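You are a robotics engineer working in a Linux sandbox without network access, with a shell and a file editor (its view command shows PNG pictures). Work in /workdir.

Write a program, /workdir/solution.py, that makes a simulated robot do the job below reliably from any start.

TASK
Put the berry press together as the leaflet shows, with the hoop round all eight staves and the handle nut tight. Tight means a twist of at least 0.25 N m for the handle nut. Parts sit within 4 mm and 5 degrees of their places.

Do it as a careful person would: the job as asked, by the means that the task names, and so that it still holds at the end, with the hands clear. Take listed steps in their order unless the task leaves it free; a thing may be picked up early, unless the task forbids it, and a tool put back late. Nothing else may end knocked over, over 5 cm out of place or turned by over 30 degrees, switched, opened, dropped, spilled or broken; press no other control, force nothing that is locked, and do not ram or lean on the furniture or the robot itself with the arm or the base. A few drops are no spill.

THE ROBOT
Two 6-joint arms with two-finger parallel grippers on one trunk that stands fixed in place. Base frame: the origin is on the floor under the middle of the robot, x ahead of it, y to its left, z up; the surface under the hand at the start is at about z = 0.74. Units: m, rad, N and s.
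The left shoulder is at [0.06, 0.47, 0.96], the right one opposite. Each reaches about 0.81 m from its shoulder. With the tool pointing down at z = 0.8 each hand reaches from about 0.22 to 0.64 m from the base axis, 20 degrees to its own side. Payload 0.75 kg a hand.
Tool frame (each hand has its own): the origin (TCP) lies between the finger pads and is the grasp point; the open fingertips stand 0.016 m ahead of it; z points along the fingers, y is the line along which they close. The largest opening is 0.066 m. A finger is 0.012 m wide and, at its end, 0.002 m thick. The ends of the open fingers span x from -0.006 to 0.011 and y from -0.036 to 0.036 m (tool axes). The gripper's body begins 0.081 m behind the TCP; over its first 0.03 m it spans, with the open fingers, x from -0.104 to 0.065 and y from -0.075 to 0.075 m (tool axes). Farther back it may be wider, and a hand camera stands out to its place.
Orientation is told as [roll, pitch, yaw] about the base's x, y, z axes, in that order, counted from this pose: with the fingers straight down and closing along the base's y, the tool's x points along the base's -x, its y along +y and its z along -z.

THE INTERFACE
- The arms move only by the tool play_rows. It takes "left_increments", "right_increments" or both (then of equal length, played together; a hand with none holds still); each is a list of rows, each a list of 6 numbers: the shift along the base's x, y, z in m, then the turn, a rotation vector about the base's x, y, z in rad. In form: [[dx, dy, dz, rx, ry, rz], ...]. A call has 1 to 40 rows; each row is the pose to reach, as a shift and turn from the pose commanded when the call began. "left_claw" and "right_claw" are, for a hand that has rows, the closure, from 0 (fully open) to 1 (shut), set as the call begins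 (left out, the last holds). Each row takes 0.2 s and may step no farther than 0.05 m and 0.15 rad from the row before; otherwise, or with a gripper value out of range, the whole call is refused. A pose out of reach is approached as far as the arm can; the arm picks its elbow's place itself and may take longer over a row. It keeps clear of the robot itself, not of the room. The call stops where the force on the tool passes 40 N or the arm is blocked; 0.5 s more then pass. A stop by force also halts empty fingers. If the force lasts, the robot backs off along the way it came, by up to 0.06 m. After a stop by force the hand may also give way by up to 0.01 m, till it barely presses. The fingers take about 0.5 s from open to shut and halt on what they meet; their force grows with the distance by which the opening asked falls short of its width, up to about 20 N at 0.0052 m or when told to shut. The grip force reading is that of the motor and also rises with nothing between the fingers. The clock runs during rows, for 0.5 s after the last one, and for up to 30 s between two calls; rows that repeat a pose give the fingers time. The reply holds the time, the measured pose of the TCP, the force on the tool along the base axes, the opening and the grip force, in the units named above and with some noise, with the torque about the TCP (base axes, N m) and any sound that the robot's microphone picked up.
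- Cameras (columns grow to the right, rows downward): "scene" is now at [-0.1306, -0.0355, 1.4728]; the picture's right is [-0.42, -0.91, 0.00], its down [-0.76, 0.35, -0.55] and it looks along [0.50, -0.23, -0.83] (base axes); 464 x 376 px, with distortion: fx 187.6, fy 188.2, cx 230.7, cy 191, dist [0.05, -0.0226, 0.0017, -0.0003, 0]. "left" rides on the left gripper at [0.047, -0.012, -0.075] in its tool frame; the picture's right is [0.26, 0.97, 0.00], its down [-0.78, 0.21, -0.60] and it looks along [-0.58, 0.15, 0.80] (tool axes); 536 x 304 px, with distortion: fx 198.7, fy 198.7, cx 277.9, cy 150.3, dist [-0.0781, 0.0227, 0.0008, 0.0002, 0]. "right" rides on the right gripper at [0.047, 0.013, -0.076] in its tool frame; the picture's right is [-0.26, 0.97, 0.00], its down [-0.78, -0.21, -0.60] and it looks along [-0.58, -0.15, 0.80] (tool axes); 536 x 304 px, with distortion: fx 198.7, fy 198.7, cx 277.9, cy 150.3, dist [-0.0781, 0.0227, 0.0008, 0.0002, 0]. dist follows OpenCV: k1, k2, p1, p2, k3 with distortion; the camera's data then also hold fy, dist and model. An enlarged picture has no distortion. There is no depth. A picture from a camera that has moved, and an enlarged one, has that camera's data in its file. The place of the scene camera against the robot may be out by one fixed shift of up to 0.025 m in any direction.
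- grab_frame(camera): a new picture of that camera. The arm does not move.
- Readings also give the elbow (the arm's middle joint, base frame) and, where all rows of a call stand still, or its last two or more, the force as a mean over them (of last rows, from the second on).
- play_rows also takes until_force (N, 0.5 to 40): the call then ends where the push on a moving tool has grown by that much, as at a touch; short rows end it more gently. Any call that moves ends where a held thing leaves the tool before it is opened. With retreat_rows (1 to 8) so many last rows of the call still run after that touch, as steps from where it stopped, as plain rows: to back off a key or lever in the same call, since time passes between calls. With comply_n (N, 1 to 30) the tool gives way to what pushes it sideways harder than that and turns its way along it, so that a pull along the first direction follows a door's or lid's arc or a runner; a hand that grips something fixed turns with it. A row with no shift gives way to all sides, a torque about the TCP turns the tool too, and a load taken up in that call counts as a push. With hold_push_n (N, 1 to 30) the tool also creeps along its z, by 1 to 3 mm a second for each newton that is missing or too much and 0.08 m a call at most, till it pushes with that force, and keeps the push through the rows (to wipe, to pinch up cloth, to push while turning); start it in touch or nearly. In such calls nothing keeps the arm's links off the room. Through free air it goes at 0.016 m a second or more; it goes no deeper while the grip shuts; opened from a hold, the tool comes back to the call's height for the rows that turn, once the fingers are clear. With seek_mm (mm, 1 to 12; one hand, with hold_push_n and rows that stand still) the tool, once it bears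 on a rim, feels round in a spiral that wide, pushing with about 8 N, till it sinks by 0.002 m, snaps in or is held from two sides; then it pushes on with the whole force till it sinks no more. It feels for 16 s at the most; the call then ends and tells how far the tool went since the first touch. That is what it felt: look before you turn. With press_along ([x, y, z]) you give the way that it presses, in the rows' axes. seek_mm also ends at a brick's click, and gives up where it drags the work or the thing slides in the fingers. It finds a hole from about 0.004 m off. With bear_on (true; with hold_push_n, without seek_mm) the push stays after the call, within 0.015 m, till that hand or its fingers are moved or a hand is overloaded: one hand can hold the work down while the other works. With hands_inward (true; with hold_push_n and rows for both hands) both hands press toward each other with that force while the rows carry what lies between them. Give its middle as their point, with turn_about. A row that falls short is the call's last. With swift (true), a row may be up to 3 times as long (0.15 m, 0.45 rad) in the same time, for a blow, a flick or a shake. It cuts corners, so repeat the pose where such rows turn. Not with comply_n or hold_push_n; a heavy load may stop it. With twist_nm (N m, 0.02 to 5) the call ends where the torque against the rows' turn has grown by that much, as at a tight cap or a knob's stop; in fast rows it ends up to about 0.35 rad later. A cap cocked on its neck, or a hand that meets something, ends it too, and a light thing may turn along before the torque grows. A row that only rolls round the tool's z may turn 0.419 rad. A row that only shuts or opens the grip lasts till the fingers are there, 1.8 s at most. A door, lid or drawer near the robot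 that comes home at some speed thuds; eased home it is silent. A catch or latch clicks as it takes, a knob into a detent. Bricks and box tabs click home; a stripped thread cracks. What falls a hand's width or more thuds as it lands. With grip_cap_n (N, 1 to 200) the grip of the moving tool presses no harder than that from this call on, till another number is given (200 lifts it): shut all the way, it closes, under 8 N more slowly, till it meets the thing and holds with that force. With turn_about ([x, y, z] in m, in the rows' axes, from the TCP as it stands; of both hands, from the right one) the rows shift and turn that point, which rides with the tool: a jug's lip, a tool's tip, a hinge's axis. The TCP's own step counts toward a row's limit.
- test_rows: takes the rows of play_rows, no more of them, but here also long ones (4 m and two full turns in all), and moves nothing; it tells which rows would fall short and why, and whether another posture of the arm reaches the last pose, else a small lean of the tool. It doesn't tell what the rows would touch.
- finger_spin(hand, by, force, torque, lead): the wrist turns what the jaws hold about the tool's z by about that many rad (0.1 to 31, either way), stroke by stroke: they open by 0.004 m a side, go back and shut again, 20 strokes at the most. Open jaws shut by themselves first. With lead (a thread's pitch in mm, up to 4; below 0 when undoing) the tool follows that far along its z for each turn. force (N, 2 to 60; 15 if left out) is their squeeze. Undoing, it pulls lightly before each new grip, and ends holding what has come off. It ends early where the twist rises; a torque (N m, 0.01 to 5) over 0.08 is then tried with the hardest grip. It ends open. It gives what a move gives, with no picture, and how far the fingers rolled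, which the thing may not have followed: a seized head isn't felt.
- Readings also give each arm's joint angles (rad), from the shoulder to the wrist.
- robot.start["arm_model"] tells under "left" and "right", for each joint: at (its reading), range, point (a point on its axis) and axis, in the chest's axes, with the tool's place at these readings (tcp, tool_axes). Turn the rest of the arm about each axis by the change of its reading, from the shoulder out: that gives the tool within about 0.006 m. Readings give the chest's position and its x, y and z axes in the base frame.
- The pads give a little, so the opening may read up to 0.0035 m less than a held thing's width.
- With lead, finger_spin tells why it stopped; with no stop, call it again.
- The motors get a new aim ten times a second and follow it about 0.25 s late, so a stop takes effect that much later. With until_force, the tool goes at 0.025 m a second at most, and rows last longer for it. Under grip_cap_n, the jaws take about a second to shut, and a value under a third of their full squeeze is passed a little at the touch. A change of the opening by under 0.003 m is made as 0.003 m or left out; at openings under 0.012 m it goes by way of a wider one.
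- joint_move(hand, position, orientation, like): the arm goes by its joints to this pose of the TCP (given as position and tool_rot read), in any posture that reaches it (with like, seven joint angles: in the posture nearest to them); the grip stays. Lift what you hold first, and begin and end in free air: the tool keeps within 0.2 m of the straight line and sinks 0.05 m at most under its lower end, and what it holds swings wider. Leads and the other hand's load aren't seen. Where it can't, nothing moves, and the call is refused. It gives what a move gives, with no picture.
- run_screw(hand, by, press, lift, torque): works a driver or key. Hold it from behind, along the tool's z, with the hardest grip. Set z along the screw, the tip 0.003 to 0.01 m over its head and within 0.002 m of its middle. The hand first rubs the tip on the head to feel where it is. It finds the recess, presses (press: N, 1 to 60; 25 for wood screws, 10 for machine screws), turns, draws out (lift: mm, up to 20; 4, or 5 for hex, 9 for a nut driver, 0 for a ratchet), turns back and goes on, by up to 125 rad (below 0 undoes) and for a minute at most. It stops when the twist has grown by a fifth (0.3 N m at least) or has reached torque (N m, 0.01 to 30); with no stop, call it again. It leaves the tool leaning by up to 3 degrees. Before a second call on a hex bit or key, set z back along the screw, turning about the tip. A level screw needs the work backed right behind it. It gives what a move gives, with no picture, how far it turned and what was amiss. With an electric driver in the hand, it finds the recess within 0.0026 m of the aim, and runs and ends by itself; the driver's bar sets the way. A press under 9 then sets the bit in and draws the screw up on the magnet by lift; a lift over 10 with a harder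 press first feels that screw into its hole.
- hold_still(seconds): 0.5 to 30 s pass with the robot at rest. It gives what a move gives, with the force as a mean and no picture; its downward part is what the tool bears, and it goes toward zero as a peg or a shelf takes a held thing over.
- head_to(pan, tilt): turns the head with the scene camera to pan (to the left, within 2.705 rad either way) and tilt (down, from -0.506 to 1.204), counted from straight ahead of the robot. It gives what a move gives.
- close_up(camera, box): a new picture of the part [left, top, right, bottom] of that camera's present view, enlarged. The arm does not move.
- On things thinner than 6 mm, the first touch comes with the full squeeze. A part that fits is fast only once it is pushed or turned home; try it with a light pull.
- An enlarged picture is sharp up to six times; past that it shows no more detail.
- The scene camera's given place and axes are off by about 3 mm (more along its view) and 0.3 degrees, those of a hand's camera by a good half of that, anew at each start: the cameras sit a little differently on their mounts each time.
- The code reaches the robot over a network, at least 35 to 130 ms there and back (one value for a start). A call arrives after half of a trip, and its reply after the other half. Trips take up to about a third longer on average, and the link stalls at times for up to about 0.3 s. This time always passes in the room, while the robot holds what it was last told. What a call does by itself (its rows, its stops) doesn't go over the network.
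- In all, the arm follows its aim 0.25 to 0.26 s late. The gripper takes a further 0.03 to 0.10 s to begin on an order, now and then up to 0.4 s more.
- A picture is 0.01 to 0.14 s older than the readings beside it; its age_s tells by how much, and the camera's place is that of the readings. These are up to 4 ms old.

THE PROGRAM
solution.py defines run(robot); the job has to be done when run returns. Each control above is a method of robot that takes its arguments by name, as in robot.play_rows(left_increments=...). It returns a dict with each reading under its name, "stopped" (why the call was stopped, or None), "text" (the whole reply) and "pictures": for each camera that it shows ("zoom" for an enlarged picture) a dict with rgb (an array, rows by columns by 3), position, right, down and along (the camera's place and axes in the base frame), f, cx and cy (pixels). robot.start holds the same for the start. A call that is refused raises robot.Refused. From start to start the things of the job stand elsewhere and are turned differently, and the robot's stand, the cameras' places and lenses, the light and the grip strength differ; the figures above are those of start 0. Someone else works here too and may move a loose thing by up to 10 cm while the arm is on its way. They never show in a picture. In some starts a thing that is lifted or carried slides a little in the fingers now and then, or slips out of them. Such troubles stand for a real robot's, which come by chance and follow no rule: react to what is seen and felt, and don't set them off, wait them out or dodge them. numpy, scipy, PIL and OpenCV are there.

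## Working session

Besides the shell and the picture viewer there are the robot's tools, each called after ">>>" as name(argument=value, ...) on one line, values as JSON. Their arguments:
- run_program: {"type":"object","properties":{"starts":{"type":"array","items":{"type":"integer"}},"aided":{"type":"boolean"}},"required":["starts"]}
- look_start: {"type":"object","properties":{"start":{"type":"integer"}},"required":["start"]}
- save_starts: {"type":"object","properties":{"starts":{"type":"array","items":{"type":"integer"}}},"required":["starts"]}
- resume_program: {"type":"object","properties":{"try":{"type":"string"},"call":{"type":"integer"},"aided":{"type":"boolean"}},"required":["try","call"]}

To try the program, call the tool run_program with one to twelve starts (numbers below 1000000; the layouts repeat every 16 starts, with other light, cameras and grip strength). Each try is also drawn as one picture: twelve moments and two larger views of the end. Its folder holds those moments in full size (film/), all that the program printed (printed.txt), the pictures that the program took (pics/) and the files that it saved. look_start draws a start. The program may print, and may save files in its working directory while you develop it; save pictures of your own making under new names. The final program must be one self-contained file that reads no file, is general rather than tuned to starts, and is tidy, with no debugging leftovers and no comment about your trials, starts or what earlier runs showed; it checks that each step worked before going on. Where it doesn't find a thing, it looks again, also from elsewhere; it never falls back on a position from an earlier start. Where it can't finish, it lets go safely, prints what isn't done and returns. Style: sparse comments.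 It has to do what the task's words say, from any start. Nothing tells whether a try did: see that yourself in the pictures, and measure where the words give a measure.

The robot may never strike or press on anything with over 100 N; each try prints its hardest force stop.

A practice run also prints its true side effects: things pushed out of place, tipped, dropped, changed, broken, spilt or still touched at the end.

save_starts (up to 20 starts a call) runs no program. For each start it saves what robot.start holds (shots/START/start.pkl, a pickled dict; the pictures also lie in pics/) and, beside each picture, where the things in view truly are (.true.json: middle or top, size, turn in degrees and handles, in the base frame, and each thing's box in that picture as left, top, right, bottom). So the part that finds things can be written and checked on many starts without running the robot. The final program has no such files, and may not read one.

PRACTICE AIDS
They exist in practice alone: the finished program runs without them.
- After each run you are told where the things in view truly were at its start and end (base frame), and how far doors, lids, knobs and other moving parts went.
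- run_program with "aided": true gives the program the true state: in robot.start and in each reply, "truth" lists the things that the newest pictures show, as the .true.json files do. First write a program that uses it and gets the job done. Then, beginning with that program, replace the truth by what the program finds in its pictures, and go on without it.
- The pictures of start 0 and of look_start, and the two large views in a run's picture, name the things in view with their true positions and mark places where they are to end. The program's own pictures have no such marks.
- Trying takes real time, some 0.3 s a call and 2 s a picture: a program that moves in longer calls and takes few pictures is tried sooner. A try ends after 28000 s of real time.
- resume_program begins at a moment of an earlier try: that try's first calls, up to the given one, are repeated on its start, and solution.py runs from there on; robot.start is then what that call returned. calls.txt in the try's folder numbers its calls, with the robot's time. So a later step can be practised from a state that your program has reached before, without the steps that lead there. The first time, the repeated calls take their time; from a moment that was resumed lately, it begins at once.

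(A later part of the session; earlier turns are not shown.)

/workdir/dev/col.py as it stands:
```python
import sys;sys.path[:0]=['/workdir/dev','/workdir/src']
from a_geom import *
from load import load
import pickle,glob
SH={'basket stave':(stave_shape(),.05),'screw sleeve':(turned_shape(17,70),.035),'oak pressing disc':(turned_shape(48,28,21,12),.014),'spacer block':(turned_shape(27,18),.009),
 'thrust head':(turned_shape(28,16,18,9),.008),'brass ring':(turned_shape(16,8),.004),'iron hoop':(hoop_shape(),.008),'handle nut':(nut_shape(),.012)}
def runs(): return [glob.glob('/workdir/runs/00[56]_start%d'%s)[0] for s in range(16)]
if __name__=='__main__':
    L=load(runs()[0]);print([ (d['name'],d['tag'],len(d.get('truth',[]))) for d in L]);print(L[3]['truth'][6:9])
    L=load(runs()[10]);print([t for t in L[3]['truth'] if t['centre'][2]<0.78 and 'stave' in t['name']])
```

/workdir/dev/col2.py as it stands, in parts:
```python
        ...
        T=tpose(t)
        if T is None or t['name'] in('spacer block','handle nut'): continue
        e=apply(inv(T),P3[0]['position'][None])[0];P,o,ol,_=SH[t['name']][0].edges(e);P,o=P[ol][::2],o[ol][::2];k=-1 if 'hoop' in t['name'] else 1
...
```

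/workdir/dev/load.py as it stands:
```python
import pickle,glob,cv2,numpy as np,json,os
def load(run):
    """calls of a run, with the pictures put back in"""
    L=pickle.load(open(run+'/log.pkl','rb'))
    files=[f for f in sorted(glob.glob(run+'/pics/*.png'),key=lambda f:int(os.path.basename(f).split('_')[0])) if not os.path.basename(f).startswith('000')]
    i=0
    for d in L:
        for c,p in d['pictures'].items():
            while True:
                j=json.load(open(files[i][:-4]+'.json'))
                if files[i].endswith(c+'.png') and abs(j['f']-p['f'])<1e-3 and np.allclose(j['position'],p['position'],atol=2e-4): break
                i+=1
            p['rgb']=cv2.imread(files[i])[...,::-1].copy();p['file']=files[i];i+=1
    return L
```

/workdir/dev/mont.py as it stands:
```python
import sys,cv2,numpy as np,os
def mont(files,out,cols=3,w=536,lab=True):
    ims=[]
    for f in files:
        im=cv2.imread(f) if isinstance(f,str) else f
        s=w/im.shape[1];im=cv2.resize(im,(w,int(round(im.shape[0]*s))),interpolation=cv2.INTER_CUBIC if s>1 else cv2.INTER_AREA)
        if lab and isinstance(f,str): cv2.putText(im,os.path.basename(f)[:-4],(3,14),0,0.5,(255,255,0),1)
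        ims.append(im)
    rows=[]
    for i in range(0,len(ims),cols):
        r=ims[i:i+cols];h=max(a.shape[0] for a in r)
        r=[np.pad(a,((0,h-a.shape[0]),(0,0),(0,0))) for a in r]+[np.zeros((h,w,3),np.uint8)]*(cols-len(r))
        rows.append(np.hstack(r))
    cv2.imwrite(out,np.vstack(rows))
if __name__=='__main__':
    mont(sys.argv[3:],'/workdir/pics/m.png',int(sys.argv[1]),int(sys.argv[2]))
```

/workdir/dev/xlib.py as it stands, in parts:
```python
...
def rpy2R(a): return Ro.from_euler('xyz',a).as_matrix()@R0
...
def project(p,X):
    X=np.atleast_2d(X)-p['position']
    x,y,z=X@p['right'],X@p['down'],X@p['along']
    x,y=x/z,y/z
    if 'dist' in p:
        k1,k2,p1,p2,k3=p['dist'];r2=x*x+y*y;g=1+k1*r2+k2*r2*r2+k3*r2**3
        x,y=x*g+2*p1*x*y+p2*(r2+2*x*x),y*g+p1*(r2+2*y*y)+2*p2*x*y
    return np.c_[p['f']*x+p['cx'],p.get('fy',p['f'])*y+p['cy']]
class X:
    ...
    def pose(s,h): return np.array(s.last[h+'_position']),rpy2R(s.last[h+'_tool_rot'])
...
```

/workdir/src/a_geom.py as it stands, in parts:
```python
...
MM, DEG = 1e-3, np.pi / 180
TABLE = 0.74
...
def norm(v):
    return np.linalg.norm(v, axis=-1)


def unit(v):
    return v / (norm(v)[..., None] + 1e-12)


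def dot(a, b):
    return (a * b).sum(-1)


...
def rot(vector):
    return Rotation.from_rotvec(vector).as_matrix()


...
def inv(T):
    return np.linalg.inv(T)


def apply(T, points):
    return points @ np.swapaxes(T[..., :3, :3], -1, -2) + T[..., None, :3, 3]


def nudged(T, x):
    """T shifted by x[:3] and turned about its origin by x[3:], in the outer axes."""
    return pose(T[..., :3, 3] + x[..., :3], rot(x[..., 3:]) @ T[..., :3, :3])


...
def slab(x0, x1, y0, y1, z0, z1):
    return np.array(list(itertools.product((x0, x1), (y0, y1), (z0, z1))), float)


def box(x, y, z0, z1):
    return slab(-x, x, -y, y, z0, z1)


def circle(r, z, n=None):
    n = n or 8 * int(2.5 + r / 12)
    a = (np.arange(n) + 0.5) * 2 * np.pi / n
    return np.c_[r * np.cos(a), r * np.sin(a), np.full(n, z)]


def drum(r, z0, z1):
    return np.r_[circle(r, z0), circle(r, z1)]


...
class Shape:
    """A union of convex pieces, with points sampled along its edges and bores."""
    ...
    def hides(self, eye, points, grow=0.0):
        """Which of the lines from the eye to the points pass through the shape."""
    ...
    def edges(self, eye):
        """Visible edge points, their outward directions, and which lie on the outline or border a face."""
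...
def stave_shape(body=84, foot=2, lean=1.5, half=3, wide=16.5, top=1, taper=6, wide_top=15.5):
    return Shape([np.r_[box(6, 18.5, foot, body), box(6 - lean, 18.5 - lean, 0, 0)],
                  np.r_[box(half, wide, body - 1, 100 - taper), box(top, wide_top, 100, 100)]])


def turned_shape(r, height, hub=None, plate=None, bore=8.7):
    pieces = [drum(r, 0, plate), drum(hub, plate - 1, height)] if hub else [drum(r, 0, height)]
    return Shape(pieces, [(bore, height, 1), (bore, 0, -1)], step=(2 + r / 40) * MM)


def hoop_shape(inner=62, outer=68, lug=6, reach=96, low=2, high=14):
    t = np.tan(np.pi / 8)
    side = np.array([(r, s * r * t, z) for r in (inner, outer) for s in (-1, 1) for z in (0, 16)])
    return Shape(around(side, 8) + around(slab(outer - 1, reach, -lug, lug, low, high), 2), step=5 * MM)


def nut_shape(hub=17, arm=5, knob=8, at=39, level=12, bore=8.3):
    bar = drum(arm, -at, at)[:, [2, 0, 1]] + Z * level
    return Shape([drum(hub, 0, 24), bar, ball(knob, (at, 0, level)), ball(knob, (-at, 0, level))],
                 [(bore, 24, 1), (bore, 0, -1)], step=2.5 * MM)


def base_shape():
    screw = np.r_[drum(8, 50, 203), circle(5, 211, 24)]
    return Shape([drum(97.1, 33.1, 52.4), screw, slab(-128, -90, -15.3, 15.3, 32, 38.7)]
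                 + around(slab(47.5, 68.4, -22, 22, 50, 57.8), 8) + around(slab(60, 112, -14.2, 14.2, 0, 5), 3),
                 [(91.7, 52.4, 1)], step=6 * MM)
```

View /workdir/pics/m.png

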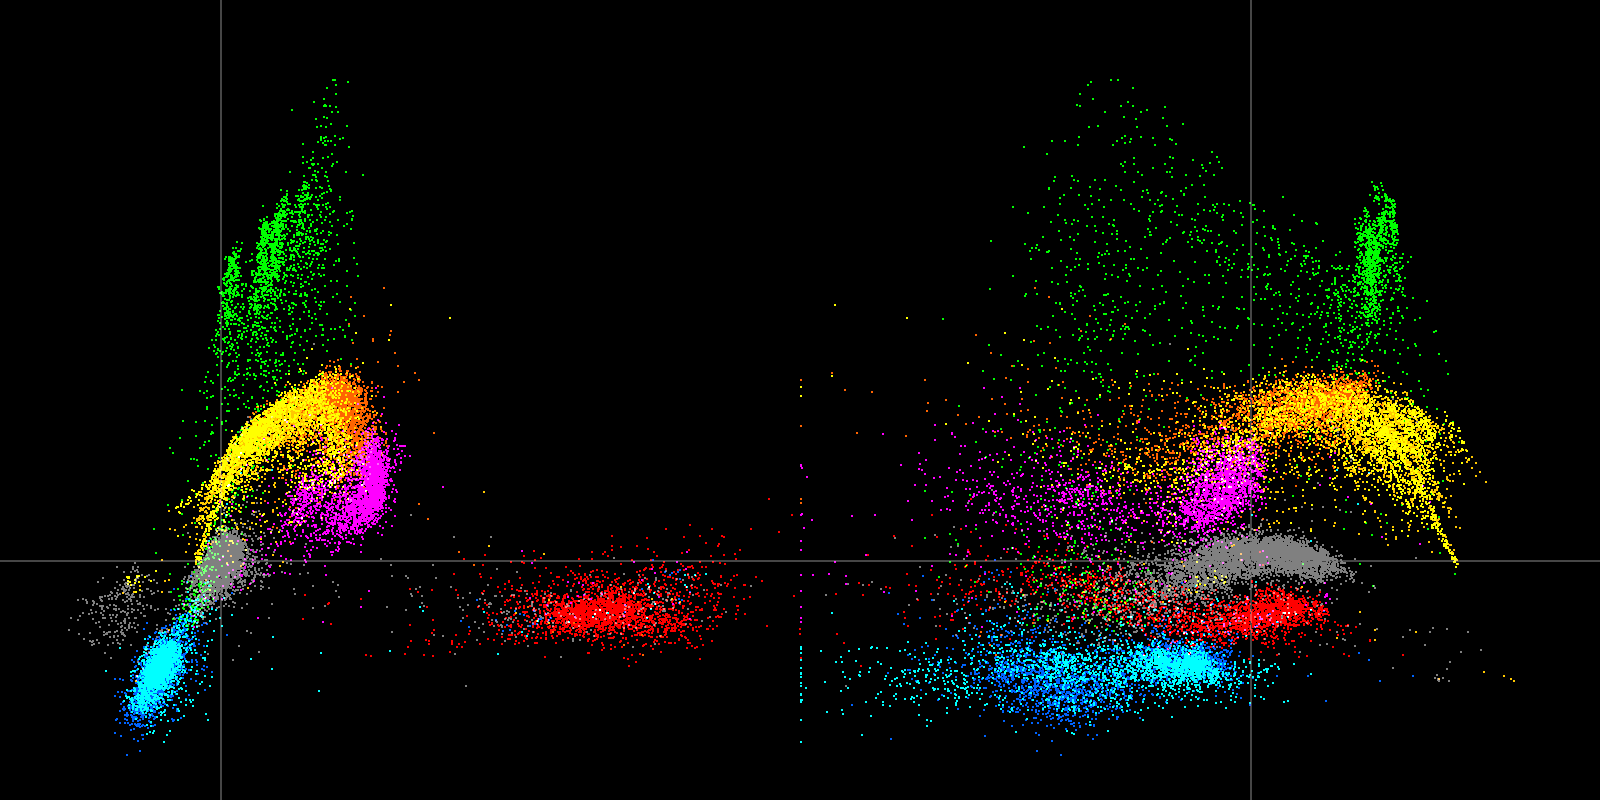

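```bash
cd /workdir/dev; cat > fing.py <<'E'
from col import *
from xlib import rpy2R,project
from mont import mont
L=load('../runs/008_start8');D=[];last=None
for d in L:
    if 'clock' in d: last=d
    if d['tag'] in('finger','fingerzoom'):
        h=d['args']['camera'];p=list(d['pictures'].values())[0]
        T=pose(last[h+'_position'],rpy2R(last[h+'_tool_rot']));D.append((h,d['tag'],p,T,last[h+'_finger_gap']))
def pieces(v):
    xc,w0,t0,za,xa0,xa1,ya0,ya1,zb,xb1,yb1,zc,xc1,yc0,zd,xd1=v
    blade=np.r_[slab(xc-w0,xc+w0,0,t0,16,16),slab(xa0,xa1,ya0,ya1,za,za)]
    heel=np.r_[slab(xa0,xa1,ya0,ya1,za,za),slab(xa0,xb1,yc0,yb1,zb,zb),slab(xa0,xc1,yc0,yb1,zc,zc)]
    foot=np.r_[slab(-20,xc1-8,yc0,yb1,zc,zc),slab(-20,xd1,yc0,yb1,zd,zd)]
    return [blade,heel,foot]
def mask(v,p,T,gap,dx,k=1):
    m=np.zeros(p['rgb'].shape[:2],np.uint8)
    for s in(1,-1):
        for c in pieces(v):
            P=(c*MM+[0,gap/2,0])*[1,s,1];P=apply(T@nudged(np.eye(4),dx),P)
            ed=np.array([a+(b-a)*t for a in P for b in P for t in(0,.25,.5)]) if 'dist' in p else P
            ed=ed[(ed-p['position'])@p['along']>0.004]
            q={a:b for a,b in p.items() if a!='dist'}
            u=project(q,ed)
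            cv2.fillConvexPoly(m,cv2.convexHull((np.clip(u,-2000,2000)*16).astype(np.int32)),1,shift=4)
    return m
S=[]
for h,tag,p,T,gap in D:
    im=p['rgb']
    if 'dist' in p:
        K=np.array([[p['f'],0,p['cx']],[0,p['fy'],p['cy']],[0,0,1]]);im=cv2.undistort(255-im,K,np.array(p['dist']));im=255-im
    dark=(im.mean(2)<120)
    S.append((h,tag,p,T,gap,im,dark))
v0=np.array([2.5,6,2,-35,-17,22,4,22,-48,27,24,-56,27,4,-75,20.])
if __name__=='__main__':
    from scipy.optimize import minimize
    def cost(x):
        c=0
        for h,tag,p,T,gap,im,dark in S:
            dx=np.r_[x[16:19] if h=='left' else x[19:22],0,0,0]*MM
            m=mask(x[:16],p,T,gap,dx)>0
            c+=((dark&~m).sum()*2+(m&~dark).sum()*(1 if tag=='fingerzoom' else .5))
        return c/1e3+((x[16:]**2).sum()+((x[:16]-v0)**2).sum()*.02+(x[1]-6)**2*3)*1
    x=np.r_[v0,np.zeros(6)];r=minimize(cost,x,method='Powell',options=dict(xtol=.05,ftol=3e-3,maxfev=2500));x=r.x;print(x.round(1),r.fun,cost(np.r_[v0,np.zeros(6)]))
    ims=[]
    for i in(0,1,4,5,8,9,12,13,16,17,22,23):
        h,tag,p,T,gap,im,dark=S[i];m=mask(x[:16],p,T,gap,np.r_[x[16:19] if h=='left' else x[19:22],0,0,0]*MM)
        im=np.clip(im[...,::-1]*1.0+30,0,255).astype(np.uint8).copy();cv2.drawContours(im,cv2.findContours(m,cv2.RETR_LIST,cv2.CHAIN_APPROX_NONE)[0],-1,(0,255,0),1);ims.append(im)
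    mont(ims,'../pics/m.png',4,480)
E
time python3 fing.py
```

```text
[  3.6   5.4   2.1 -42.5 -22.4  21.9   6.1  25.5 -45.8  27.8  26.6 -57.8
  27.7   6.3 -74.5  21.8   0.5  -1.   -0.7  -1.1   1.8   0.4] 61.91946230007611 259.3235
real	5m0.949s
user	4m57.151s
sys	0m0.316s
```

View /workdir/pics/m.png

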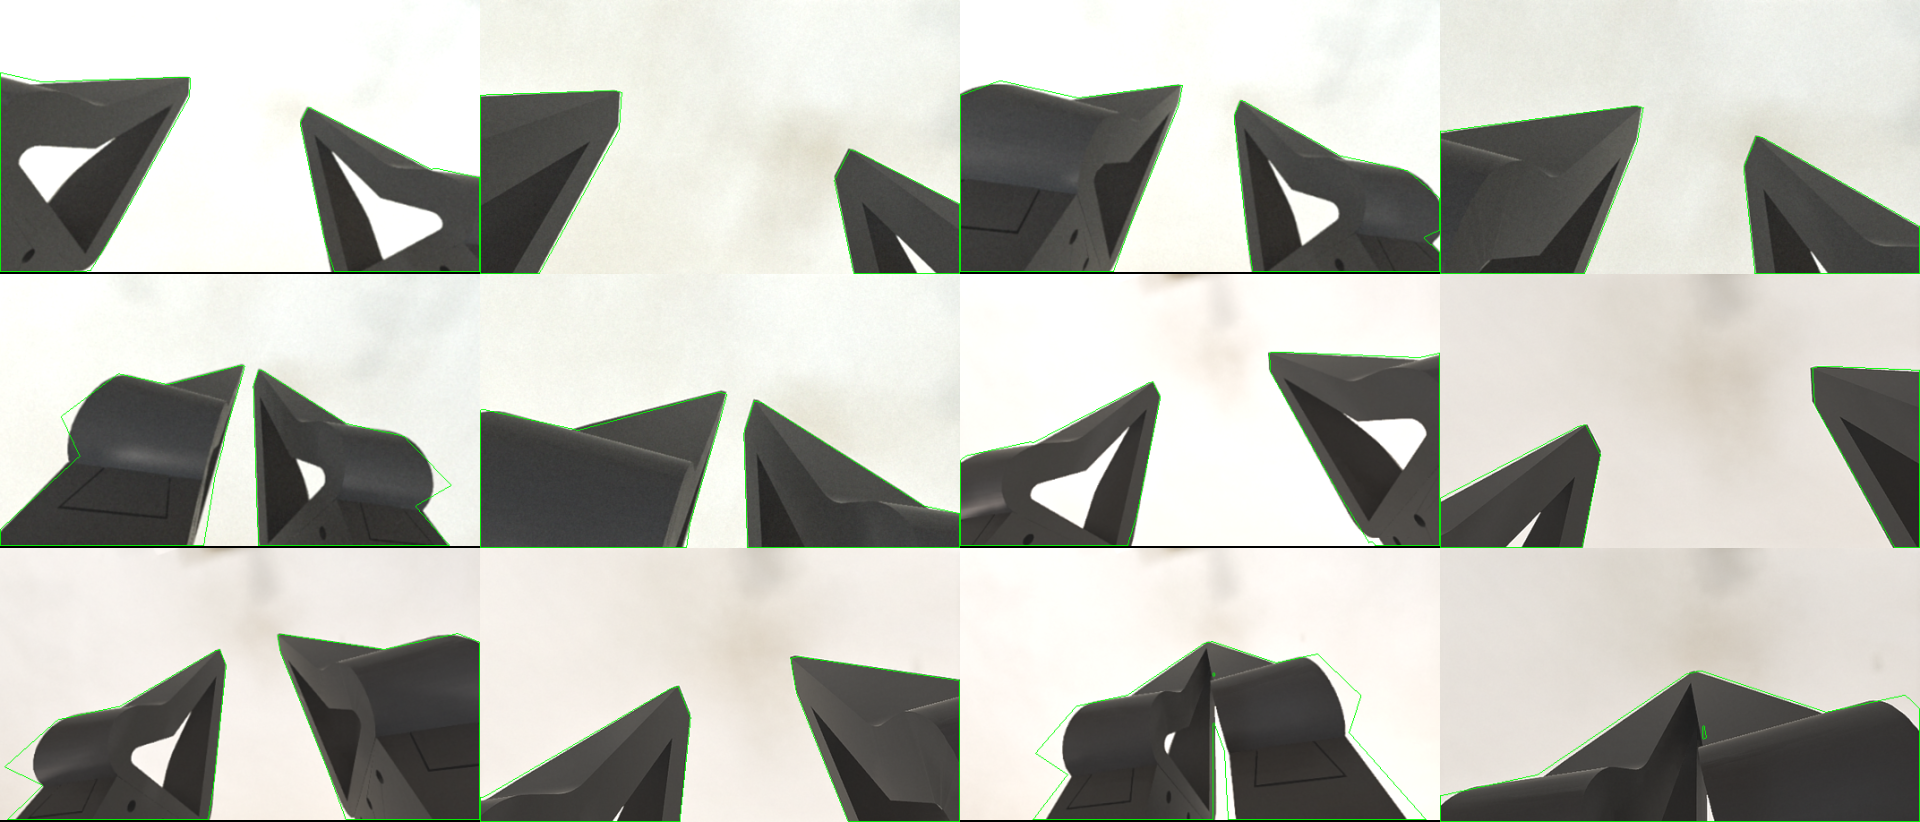

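```bash
cd /workdir/src; cat >> a_geom.py <<'E'


def finger_shape(side):
    wrist = slab(-22.5, 22, 6, 25.5, -42.5, -42.5)
    heel = np.r_[slab(-22.5, 27.8, 6, 26.6, -45.8, -57.8)]
    pieces = [np.r_[slab(-2, 9, 0, 2.1, 16, 16), wrist], np.r_[wrist, heel], slab(-22, 21, 6, 26.6, -57.8, -81)]
    return Shape([p * [1, side, 1] for p in pieces], step=6 * MM)


class Kind:
    """A sort of thing: its shape, colour, and the ways it can rest on the table (turn, period of yaw)."""

    def __init__(self, name, shape, colour=None, count=0, rests=()):
        self.name, self.shape, self.colour, self.count = name, shape, colour, count
        self.rests = []
        for turn, period in rests:
            R = rot(turn)
            low = (shape.corners @ R.T)[:, 2].min()
            self.rests.append((pose(-(R @ shape.centre) * [1, 1, 0] - Z * low, R), period))


class Thing:
    def __init__(self, kind, T, rest=0, score=0.0):
        self.kind, self.T, self.rest, self.score = kind, T, rest, score

    @property
    def centre(self):
        return self.T[:3, :3] @ self.kind.shape.centre + self.T[:3, 3]

    def distance(self, points):
        return self.kind.shape.distance(apply(inv(self.T), points))


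UP, ON_SIDE, OVER = 0 * X, Y * np.pi / 2, X * np.pi
STAVE = Kind("stave", stave_shape(), "wood", 8, [(UP, np.pi), (ON_SIDE, 2 * np.pi), (X * np.pi / 2, 2 * np.pi)])
SLEEVE = Kind("sleeve", turned_shape(17, 70), "wood", 1, [(UP, 0), (ON_SIDE, np.pi)])
DISC = Kind("pressing disc", turned_shape(48, 28, 21, 12), "wood", 1, [(UP, 0), (OVER, 0)])
SPACER = Kind("spacer", turned_shape(27, 18), "walnut", 2, [(UP, 0)])
HEAD = Kind("thrust head", turned_shape(28, 16, 18, 9), "red", 1, [(UP, 0), (OVER, 0)])
RING = Kind("brass ring", turned_shape(16, 8), "brass", 1, [(UP, 0)])
HOOP = Kind("hoop", hoop_shape(), "iron", 1, [(UP, np.pi)])
NUT = Kind("handle nut", nut_shape(), "iron", 1, [(UP, np.pi)])
PARTS = (STAVE, SLEEVE, DISC, SPACER, HEAD, RING, HOOP, NUT)
RACK = Kind("rack", Shape([box(52, 108, 0, 30), box(60, 116, 0, 4)], step=8 * MM), "green", 1, [(UP, np.pi)])
PEG = Kind("peg", Shape([drum(15, 0, 6), drum(7, 5, 14)]), "green", 1, [(UP, 0)])
BASE = Kind("base", base_shape(), "red", 1, [(UP, 2 * np.pi)])
SCREW = Kind("screw", Shape([np.r_[drum(8, 50, 203), circle(5, 211, 16)]], step=6 * MM))
FINGERS = [Kind("finger", finger_shape(side), "iron") for side in (1, -1)]
E
python3 - <<'E'
s=open('/workdir/src/a_geom.py').read()
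s=s.replace("""    screw = np.r_[drum(8, 50, 203), circle(5, 211, 24)]
    return Shape([drum(97.1, 33.1, 52.4), screw, slab""","""    return Shape([drum(97.1, 33.1, 52.4), slab""")
s=s.replace("""BASE = Kind("base", base_shape(), "red", 1, [(UP, 2 * np.pi)])""","""BASE = Kind("base", base_shape(), "red")""")
open('/workdir/src/a_geom.py','w').write(s)
E
cat > b_see.py <<'E'


# ---------------------------------------------------------------- seeing

def ramp(v, low, high):
    return np.clip((v - low) / (high - low), 0, 1)


# Memberships from brightness l and log(R/G), log(G/B), each counted from the table's own.
COLOURS = {
    "wood": lambda l, a, b: ramp(b + 0.35 * (l - 0.35).clip(0) * (b > -0.03), 0.07, 0.14) * ramp(a, 0.45, 0.33),
    "walnut": lambda l, a, b: ramp(a, 0.1, 0.17) * ramp(a, 0.48, 0.38) * ramp(b, -0.03, 0.03) * ramp(b, 0.24, 0.18) * ramp(l, 0.45, 0.2),
    "brass": lambda l, a, b: ramp(b - 0.6 * a - 0.12 * l.clip(-1, 0.4), 0.13, 0.22),
    "red": lambda l, a, b: ramp(a, 0.25, 0.42) * ramp(b, 0.12, 0.04),
    "iron": lambda l, a, b: ramp(-a - b, 0.11, 0.2) * ramp(l, 0.45, 0.15) * ramp(b - a, 0.09, 0.04),
    "green": lambda l, a, b: ramp(b - a, 0.03, 0.08) * ramp(a, -0.1, -0.16),
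    "white": lambda l, a, b: ramp(l, 0.25, 0.4) * ramp(a + b, -0.1, -0.16),
    "table": lambda l, a, b: ramp(np.hypot(a, b), 0.16, 0.1) * ramp(l, 0.65, 0.5),
}


class View:
    """An undistorted picture, the pose it was taken from and the things known to be in the way."""

    def __init__(self, rgb, T, f, centre, blockers=(), tint=None):
        self.T, self.f, self.centre, self.blockers = T, f, np.array(centre, float), list(blockers)
        self.size = np.array(rgb.shape[1::-1])
        self.rgb = cv2.GaussianBlur(rgb.astype(np.float32), (0, 0), 0.7) + 6
        soft = cv2.GaussianBlur(self.rgb, (0, 0), 0.9)
        r, g, b = np.log(cv2.split(soft))
        self.features = np.array([np.log(soft.mean(2)), r - g, g - b])
        self.tint = self.table_tint(tint)
        self.features -= self.tint[:, None, None]
        self.maps = {}

    @property
    def eye(self):
        return self.T[:3, 3]

    def table_tint(self, known):
        grid = np.stack(np.meshgrid(*(np.arange(2, n, 5) for n in self.size)), -1).reshape(-1, 2)
        spots = self.on_plane(grid, TABLE)
        grid = grid[(np.abs(spots[:, :2] - [0.48, -0.22]) < [0.26, 0.62]).all(1) & (self.mask(self.blockers)[grid[:, 1], grid[:, 0]] == 0)]
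        found = self.features[:, grid[:, 1], grid[:, 0]].T
        tint = np.array([4.5, 0.15, 0.21]) if known is None else known
        for width in (0.2, 0.14, 0.1, 0.07) if known is None else (0.08, 0.06):
            near = norm(found[:, 1:] - tint[1:]) < width
            if near.sum() > 150:
                tint = np.median(found[near], axis=0)
        return tint.astype(np.float32)

    def colour(self, name):
        if name not in self.maps:
            self.maps[name] = COLOURS[name](*self.features).astype(np.float32)
        return self.maps[name]

    def project(self, points):
        local = (points - self.eye) @ self.T[:3, :3]
        return local[..., :2] / local[..., 2:].clip(0.003) * self.f + self.centre

    def on_plane(self, pixels, z):
        rays = np.c_[(pixels - self.centre) / self.f, np.ones(len(pixels))] @ self.T[:3, :3].T
        return self.eye + rays * ((z - self.eye[2]) / rays[:, 2:].clip(None, -1e-3))

    def scale(self, points):
        return self.f / ((points - self.eye) @ self.T[:3, 2]).clip(0.003)

    def holds(self, pixels, margin=3):
        return ((pixels > margin) & (pixels < self.size - 1 - margin)).all(-1)

    def at(self, image, pixels, outside=0):
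        u = np.rint(pixels.clip(0, self.size - 1)).astype(int)
        return np.where(self.holds(pixels, 0), image[u[..., 1], u[..., 0]], outside)

    def mask(self, things, grow=0):
        mask = np.zeros(self.size[::-1], np.uint8)
        for thing in things:
            for piece in thing.kind.shape.pieces:
                u = self.project(apply(thing.T, piece)).clip(-8000, 8000)
                cv2.fillConvexPoly(mask, cv2.convexHull((u * 8).astype(np.int32)), 1, shift=3)
        return cv2.dilate(mask, np.ones((2 * grow + 1,) * 2, np.uint8))

    def unhidden(self, points, others, grow=1.5 * MM):
        free = self.holds(self.project(points))
        for other in others:
            rays, to = unit(points - self.eye), other.centre - self.eye
            test = free & (norm(np.cross(rays, to)) < other.kind.shape.radius + grow)
            if test.any():
                back = inv(other.T)
                ends = apply(back, points[test] - rays[test] * 2 * grow)
                free[test] = ~other.kind.shape.hides(apply(back, self.eye)[0], ends, grow)
        return free


def match_edges(view, thing, reach, others):
    """For each visible model edge point, the likeliest picture edge along its normal."""
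    R = thing.T[:3, :3]
    points, out, outline, face = thing.kind.shape.edges(apply(inv(thing.T), view.eye)[0])
    points, out, top = apply(thing.T, points), out @ R.T, face @ R[2] > 0.7
    keep = view.unhidden(points, others + view.blockers)
    if keep.sum() < 4:
        return None
    points, out, outline, top = points[keep], out[keep], outline[keep], top[keep]
    u, scale = view.project(points), view.scale(points)
    normal = unit(view.project(points + out * 1e-4) - u)
    sigma = (reach * scale).clip(1.2)
    step = np.clip(np.median(sigma) / 7, 0.5, 3)
    span, side = max(1, round(1.1 / step)), max(1, round(2.6 / step))
    n = int(2.3 * min(sigma.max(), 2 * np.median(sigma)) / step) + side + span
    s = np.arange(-n, n + 1) * step
    line = (u[:, None] + normal[:, None] * s[:, None]).astype(np.float32)

    def across(image, k):
        values = cv2.remap(image, line, None, cv2.INTER_LINEAR, borderMode=cv2.BORDER_REPLICATE)
        return np.roll(values, k, 1), np.roll(values, -k, 1)

    inner, outer = across(view.rgb, span)
    change = 2 * (outer - inner) / (outer + inner)
    light = change.mean(2)
    strength = np.sqrt(light ** 2 + 6 * ((change - light[..., None]) ** 2).sum(2))
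    before, after = np.roll(strength, 1, 1), np.roll(strength, -1, 1)
    peak = (strength > before) & (strength >= after) & (np.abs(s) < (n - side - 0.5) * step)
    fitting = np.where(top[:, None], np.where(light < 0, 0.9, 0.2), 0.6)
    if thing.kind.colour:
        inner, outer = across(view.colour(thing.kind.colour), side)
        fitting = np.where(outline[:, None], 0.12 + 0.88 * inner * (1 - 0.6 * outer), fitting)
    merit = peak * ramp(strength, 0.03, 0.3) * fitting
    best = (merit * np.exp(-0.5 * (s / sigma[:, None]) ** 2)).argmax(1)
    pick = np.arange(len(u)), best
    curve = (before + after - 2 * strength)[pick].clip(None, -1e-6)
    shift = s[best] + step * (0.5 * (before - after)[pick] / curve).clip(-0.5, 0.5)
    plane = unit(np.cross(np.c_[u + normal * shift[:, None] - view.centre, np.full(len(u), view.f)],
                          np.c_[-normal[:, 1], normal[:, 0], 0 * shift])) @ view.T[:3, :3].T
    noise = np.hypot(0.25 * MM, 0.5 / scale)
    return points, plane, dot(plane, view.eye - points), merit[pick], noise, outline


def prior(shift, turn):
    """Information matrix for spreads given in mm and degrees."""
    return np.diag(np.r_[np.broadcast_to(shift, 3) * MM, np.broadcast_to(turn, 3) * DEG] ** -2.0)


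class Fit:
    """Moves things as one body, about a pivot, until their edges meet those in the views."""

    def __init__(self, views, things, belief, reaches, pivot=None, others=(), start=None):
        self.pivot = things[0].centre if pivot is None else pivot
        self.x = np.zeros(6) if start is None else start
        self.info, self.support, self.seen = np.zeros((6, 6)), 0.0, 0
        for reach in np.array(reaches) * MM:
            moved = [Thing(t.kind, self.motion @ t.T) for t in things]
            found = [match_edges(view, t, reach, [m for m in moved if m is not t] + list(others)) for view in views for t in moved]
            found = [f for f in found if f]
            if not found:
                return
            points, plane, gap, merit, noise, outline = (np.concatenate(c) for c in zip(*found))
            J = np.c_[plane, np.cross(points - self.pivot - self.x[:3], plane)]
            tolerance, dx = np.hypot(reach / 2.5, noise), np.zeros(6)
            for _ in range(4):
                weight = merit / (1 + ((gap - J @ dx) / tolerance) ** 2) / tolerance ** 2 / 4
                self.info = (J.T * weight) @ J
                dx = np.linalg.solve(self.info + belief, J.T @ (weight * gap) - belief @ self.x)
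            self.x = self.x + dx
        good = ramp(merit, 0.1, 0.4) * ramp(np.abs(gap - J @ dx) / noise, 3.2, 1.6)
        share = np.where(outline, 1, 0.4)
        self.support, self.seen = good @ share / share.sum(), len(good)

    @property
    def motion(self):
        return pose(self.pivot + self.x[:3], rot(self.x[3:])) @ pose(-self.pivot)
E
cat > /workdir/dev/lib.py <<'E'
import sys,glob,pickle,time;sys.path[:0]=['/workdir/dev']
for _f in sorted(glob.glob('/workdir/src/[a-y]_*.py')): exec(compile(open(_f).read(),_f,'exec'),globals())
from load import load
from mont import mont
np.set_printoptions(precision=2,suppress=True,linewidth=200)
KN={'basket stave':STAVE,'screw sleeve':SLEEVE,'oak pressing disc':DISC,'spacer block':SPACER,'thrust head':HEAD,'brass ring':RING,'iron hoop':HOOP,'handle nut':NUT}
def runs(): return [glob.glob('/workdir/runs/00[56]_start%d'%s)[0] for s in range(16)]
def campose(p): return pose(p['position'],np.array([p['right'],p['down'],p['along']]).T)
def mkview(p,T=None,**k): return View(p['rgb'],campose(p) if T is None else T,p['f'],(p['cx'],p['cy']),**k)
def draw(view,things,k=2,crop=None,others=(),text=None):
    im=cv2.resize((np.clip((view.rgb-6)*130/np.exp(view.tint[0])*.9,0,255)).astype(np.uint8)[...,::-1],None,fx=k,fy=k,interpolation=cv2.INTER_CUBIC);A=[]
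    for t in things:
        P,o,ol,_=t.kind.shape.edges(apply(inv(t.T),view.eye)[0]);P=apply(t.T,P);v=view.unhidden(P,[x for x in things if x is not t]+list(others)+view.blockers)
        U=(view.project(P[v])+.5)*k-.5;A.append(U)
        for u,l in zip(U,ol[v]): cv2.circle(im,tuple(int(a) for a in np.round(u*16)),14,(0,255,0) if l else (255,120,0),-1,shift=4)
        if text and len(U): cv2.putText(im,text(t),tuple(int(a) for a in U.mean(0)),0,.5,(255,255,255),1)
    if crop:
        U=np.vstack(A)
        if len(U):
            c=((U.min(0)+U.max(0))/2).astype(int);h=int(np.ptp(U,axis=0).max()/2+crop);im=np.pad(im,((h,h),(h,h),(0,0)));im=im[c[1]:c[1]+2*h,c[0]:c[0]+2*h]
    return im
E
cat > /workdir/dev/dims.py <<'E'
from lib import *
from scipy.optimize import minimize
OUT,CAM=pickle.load(open('col.pkl','rb'))
data={k:[] for k in PARTS}
for s,r in enumerate(runs()):
    L=load(r);x=CAM[s];V=[]
    for d in L[7:17]:
        p=d['pictures']['zoom'];V.append(mkview(p,nudged(campose(p),x)))
    TT=[Thing(KN[t['name']],pose(np.r_[t['centre'][:2],TABLE],rot(Z*t['yaw']*DEG))) for t in L[3]['truth'] if t['tilt']<45]
    for t in TT:
        v=max(V,key=lambda v:np.minimum(v.project(t.centre),v.size-v.project(t.centre)).min());oth=[o for o in TT if o is not t]
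        f=Fit([v],[t],prior([5,5,.01],[.01,.01,3]),(3,2,1.2,.8),others=oth);t.T=f.motion@t.T
        data[t.kind].append((s,v,t,oth,f))
for k in data: print(k.name,np.percentile([f.support for *_,f in data[k]],[0,10,50]),np.std([f.x[[0,1,5]]*[1e3,1e3,57] for *_,f in data[k]],0))
mont([draw(v,[t],4,20,oth) for k in data for s,v,t,oth,f in data[k][1::max(1,len(data[k])//3)][:3]],'../pics/m.png',6,320)
E
cd /workdir/dev; time python3 dims.py
```

```text
stave [0.51 0.73 0.85] [1.64 1.72 0.58]
sleeve [0.8  0.86 0.96] [1.58 1.35 0.42]
pressing disc [0.75 0.79 0.89] [0.77 0.79 0.56]
spacer [0.65 0.86 0.93] [1.92 1.57 0.3 ]
thrust head [0.89 0.92 0.93] [0.37 0.53 0.8 ]
brass ring [0.77 0.81 0.86] [0.6  0.8  0.25]
hoop [0.67 0.8  0.84] [0.52 0.76 0.37]
handle nut [0.62 0.74 0.8 ] [1.11 1.36 0.8 ]
real	0m9.050s
user	0m7.089s
sys	0m1.478s
```

View /workdir/pics/m.png

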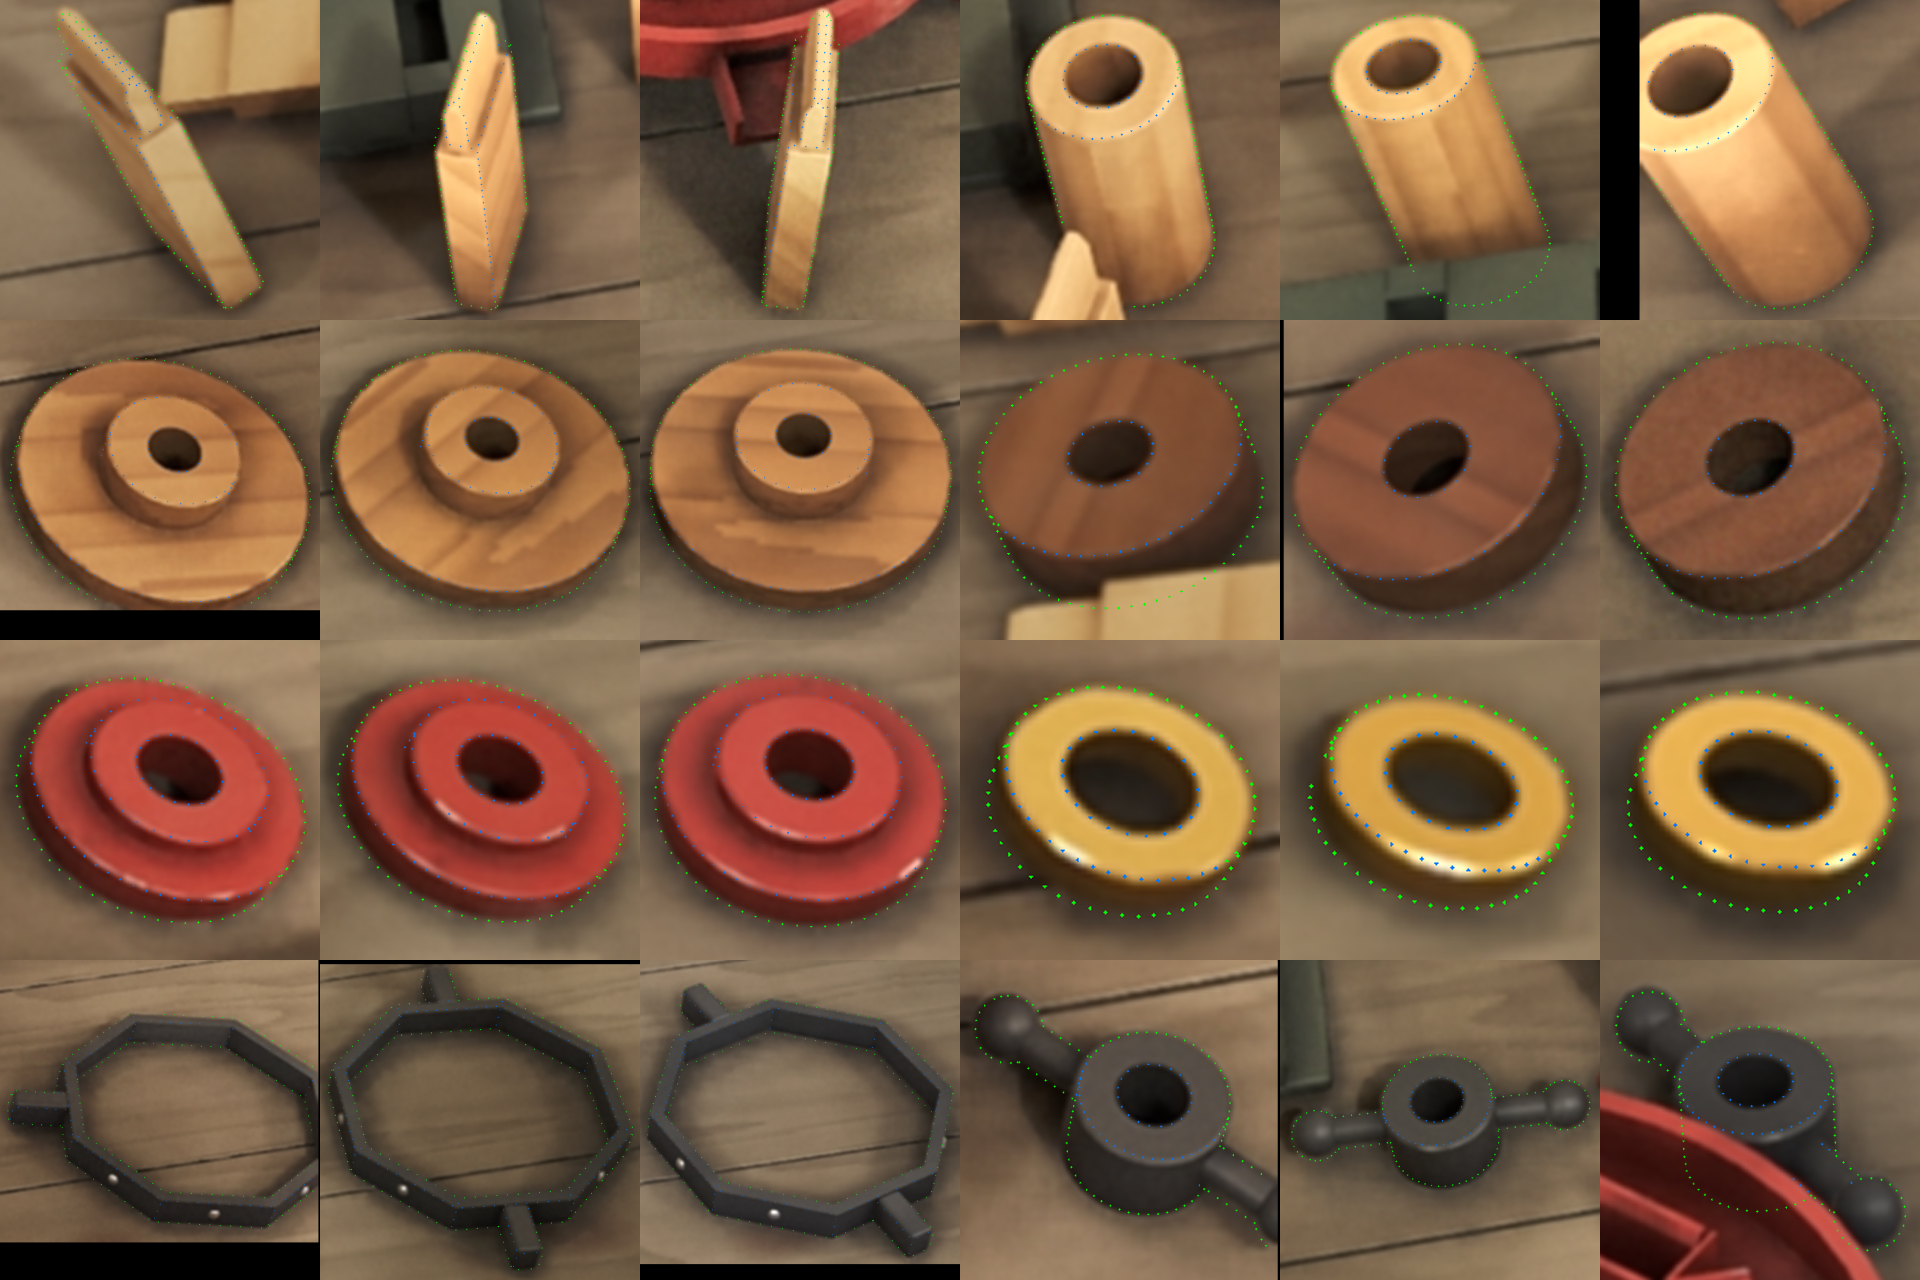

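```bash
cd /workdir/dev; cat > dims2.py <<'E'
exec(open('dims.py').read().split('for k in data: print')[0])
close={k:[] for k in PARTS}
def addclose(kind,p,T):
    v=mkview(p);best=None
    for dx in np.arange(-24,25,8):
      for dy in np.arange(-24,25,8):
        t=Thing(kind,pose([dx*MM,dy*MM,0])@T);f=Fit([v],[t],prior([9,9,6],[2,2,5]),(6,4,3,2,1.2,.8))
        if best is None or f.support*min(f.seen,80)>best[0]: best=(f.support*min(f.seen,80),Thing(kind,f.motion@t.T),f)
    close[kind].append((0,v,best[1],[],best[2]))
L=load('../runs/008_start8');TR={t['name']:t for t in load(runs()[8])[3]['truth']}
for d in L:
    if d['tag'] in KN: t=TR[d['tag']];addclose(KN[d['tag']],d['pictures']['zoom'],pose(np.r_[t['centre'][:2],TABLE],rot(Z*t['yaw']*DEG)))
import json
for i in(3,6,10,13):
    p=json.load(open('../runs/004_start2/pics/%03d_zoom.json'%i));p['rgb']=cv2.imread('../runs/004_start2/pics/%03d_zoom.png'%i)[...,::-1].copy();v=mkview(p)
    c=[t for t in load(runs()[2])[3]['truth'] if 'stave' in t['name']];t=min(c,key=lambda t:norm(v.project(np.array(t['centre']))-v.size/2))
    addclose(STAVE,p,pose(np.r_[t['centre'][:2],TABLE],rot(Z*t['yaw']*DEG)))
def score(kind,items,free):
    tot=0
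    for s,v,t,oth,_ in items:
        f=Fit([v],[t],prior([3,3,3 if free else .3],[2,2,3] if free else[.1,.1,3]),(1.0,.8),others=oth)
        P,pl,gap,merit,noise,ol=match_edges(v,Thing(kind,f.motion@t.T),1.2*MM,oth);tot+=(merit*np.exp(-.5*(gap/noise/1.3)**2)).mean()
    return tot/max(1,len(items))
spec={STAVE:(stave_shape,dict(body=84,foot=2,lean=1.5,half=3,wide=16.5,top=1,taper=6,wide_top=15.5)),
 SLEEVE:(lambda r,bore:turned_shape(r,70,bore=bore),dict(r=17,bore=8.7)),DISC:(lambda r,**k:turned_shape(r,28,**k),dict(r=48,hub=21,plate=12,bore=8.7)),
 SPACER:(lambda r,bore:turned_shape(r,18,bore=bore),dict(r=27,bore=8.7)),HEAD:(lambda r,**k:turned_shape(r,16,**k),dict(r=28,hub=18,plate=9,bore=8.7)),
 RING:(lambda r,bore:turned_shape(r,8,bore=bore),dict(r=16,bore=8.7)),HOOP:(hoop_shape,dict(inner=62,outer=68,lug=6,reach=96,low=2,high=14)),NUT:(nut_shape,dict(hub=17,arm=5,knob=8,at=39,level=12,bore=8.3))}
for kind,(mk,P) in spec.items():
    items=data[kind][::max(1,len(data[kind])//24)]
    def ev(P):
        kind.shape=mk(**P);return score(kind,items,0)+.6*score(kind,close[kind],1)
    for st in(1.,.6,.4):
        for k in P:
            c=np.array([ev({**P,k:max(.05,P[k]+st*j)}) for j in(-2,-1,0,1,2)]);w=np.exp((c-c.max())/(np.ptp(c)*.25+1e-3));P[k]=max(.05,P[k]+st*(w@np.arange(-2,3))/w.sum())
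    print(kind.name,{k:round(float(v),1) for k,v in P.items()},round(ev(P),3),flush=True)
ims=[]
for k in close:
    for s,v,t,oth,_ in close[k]:
        f=Fit([v],[t],prior(3,2),(1.5,1.0,.8));ims.append(draw(v,[Thing(k,f.motion@t.T)],3,20))
mont(ims,'../pics/m.png',5,384)
E
time python3 dims2.py
```

```text
stave {'body': 83.5, 'foot': 1.8, 'lean': 1.6, 'half': 2.9, 'wide': 16.8, 'top': 1.5, 'taper': 4.0, 'wide_top': 16.4} 0.953
sleeve {'r': 17.1, 'bore': 8.4} 0.751
pressing disc {'r': 47.9, 'hub': 21.9, 'plate': 11.3, 'bore': 8.4} 1.155
spacer {'r': 26.9, 'bore': 8.4} 0.704
thrust head {'r': 28.1, 'hub': 18.1, 'plate': 8.5, 'bore': 8.5} 1.127
brass ring {'r': 16.0, 'bore': 8.4} 1.047
hoop {'inner': 61.8, 'outer': 68.0, 'lug': 5.7, 'reach': 95.2, 'low': 0.9, 'high': 14.9} 0.948
handle nut {'hub': 17.8, 'arm': 5.0, 'knob': 7.8, 'at': 38.8, 'level': 14.3, 'bore': 8.1} 1.054
real	1m49.687s
user	1m55.779s
sys	0m1.259s
```

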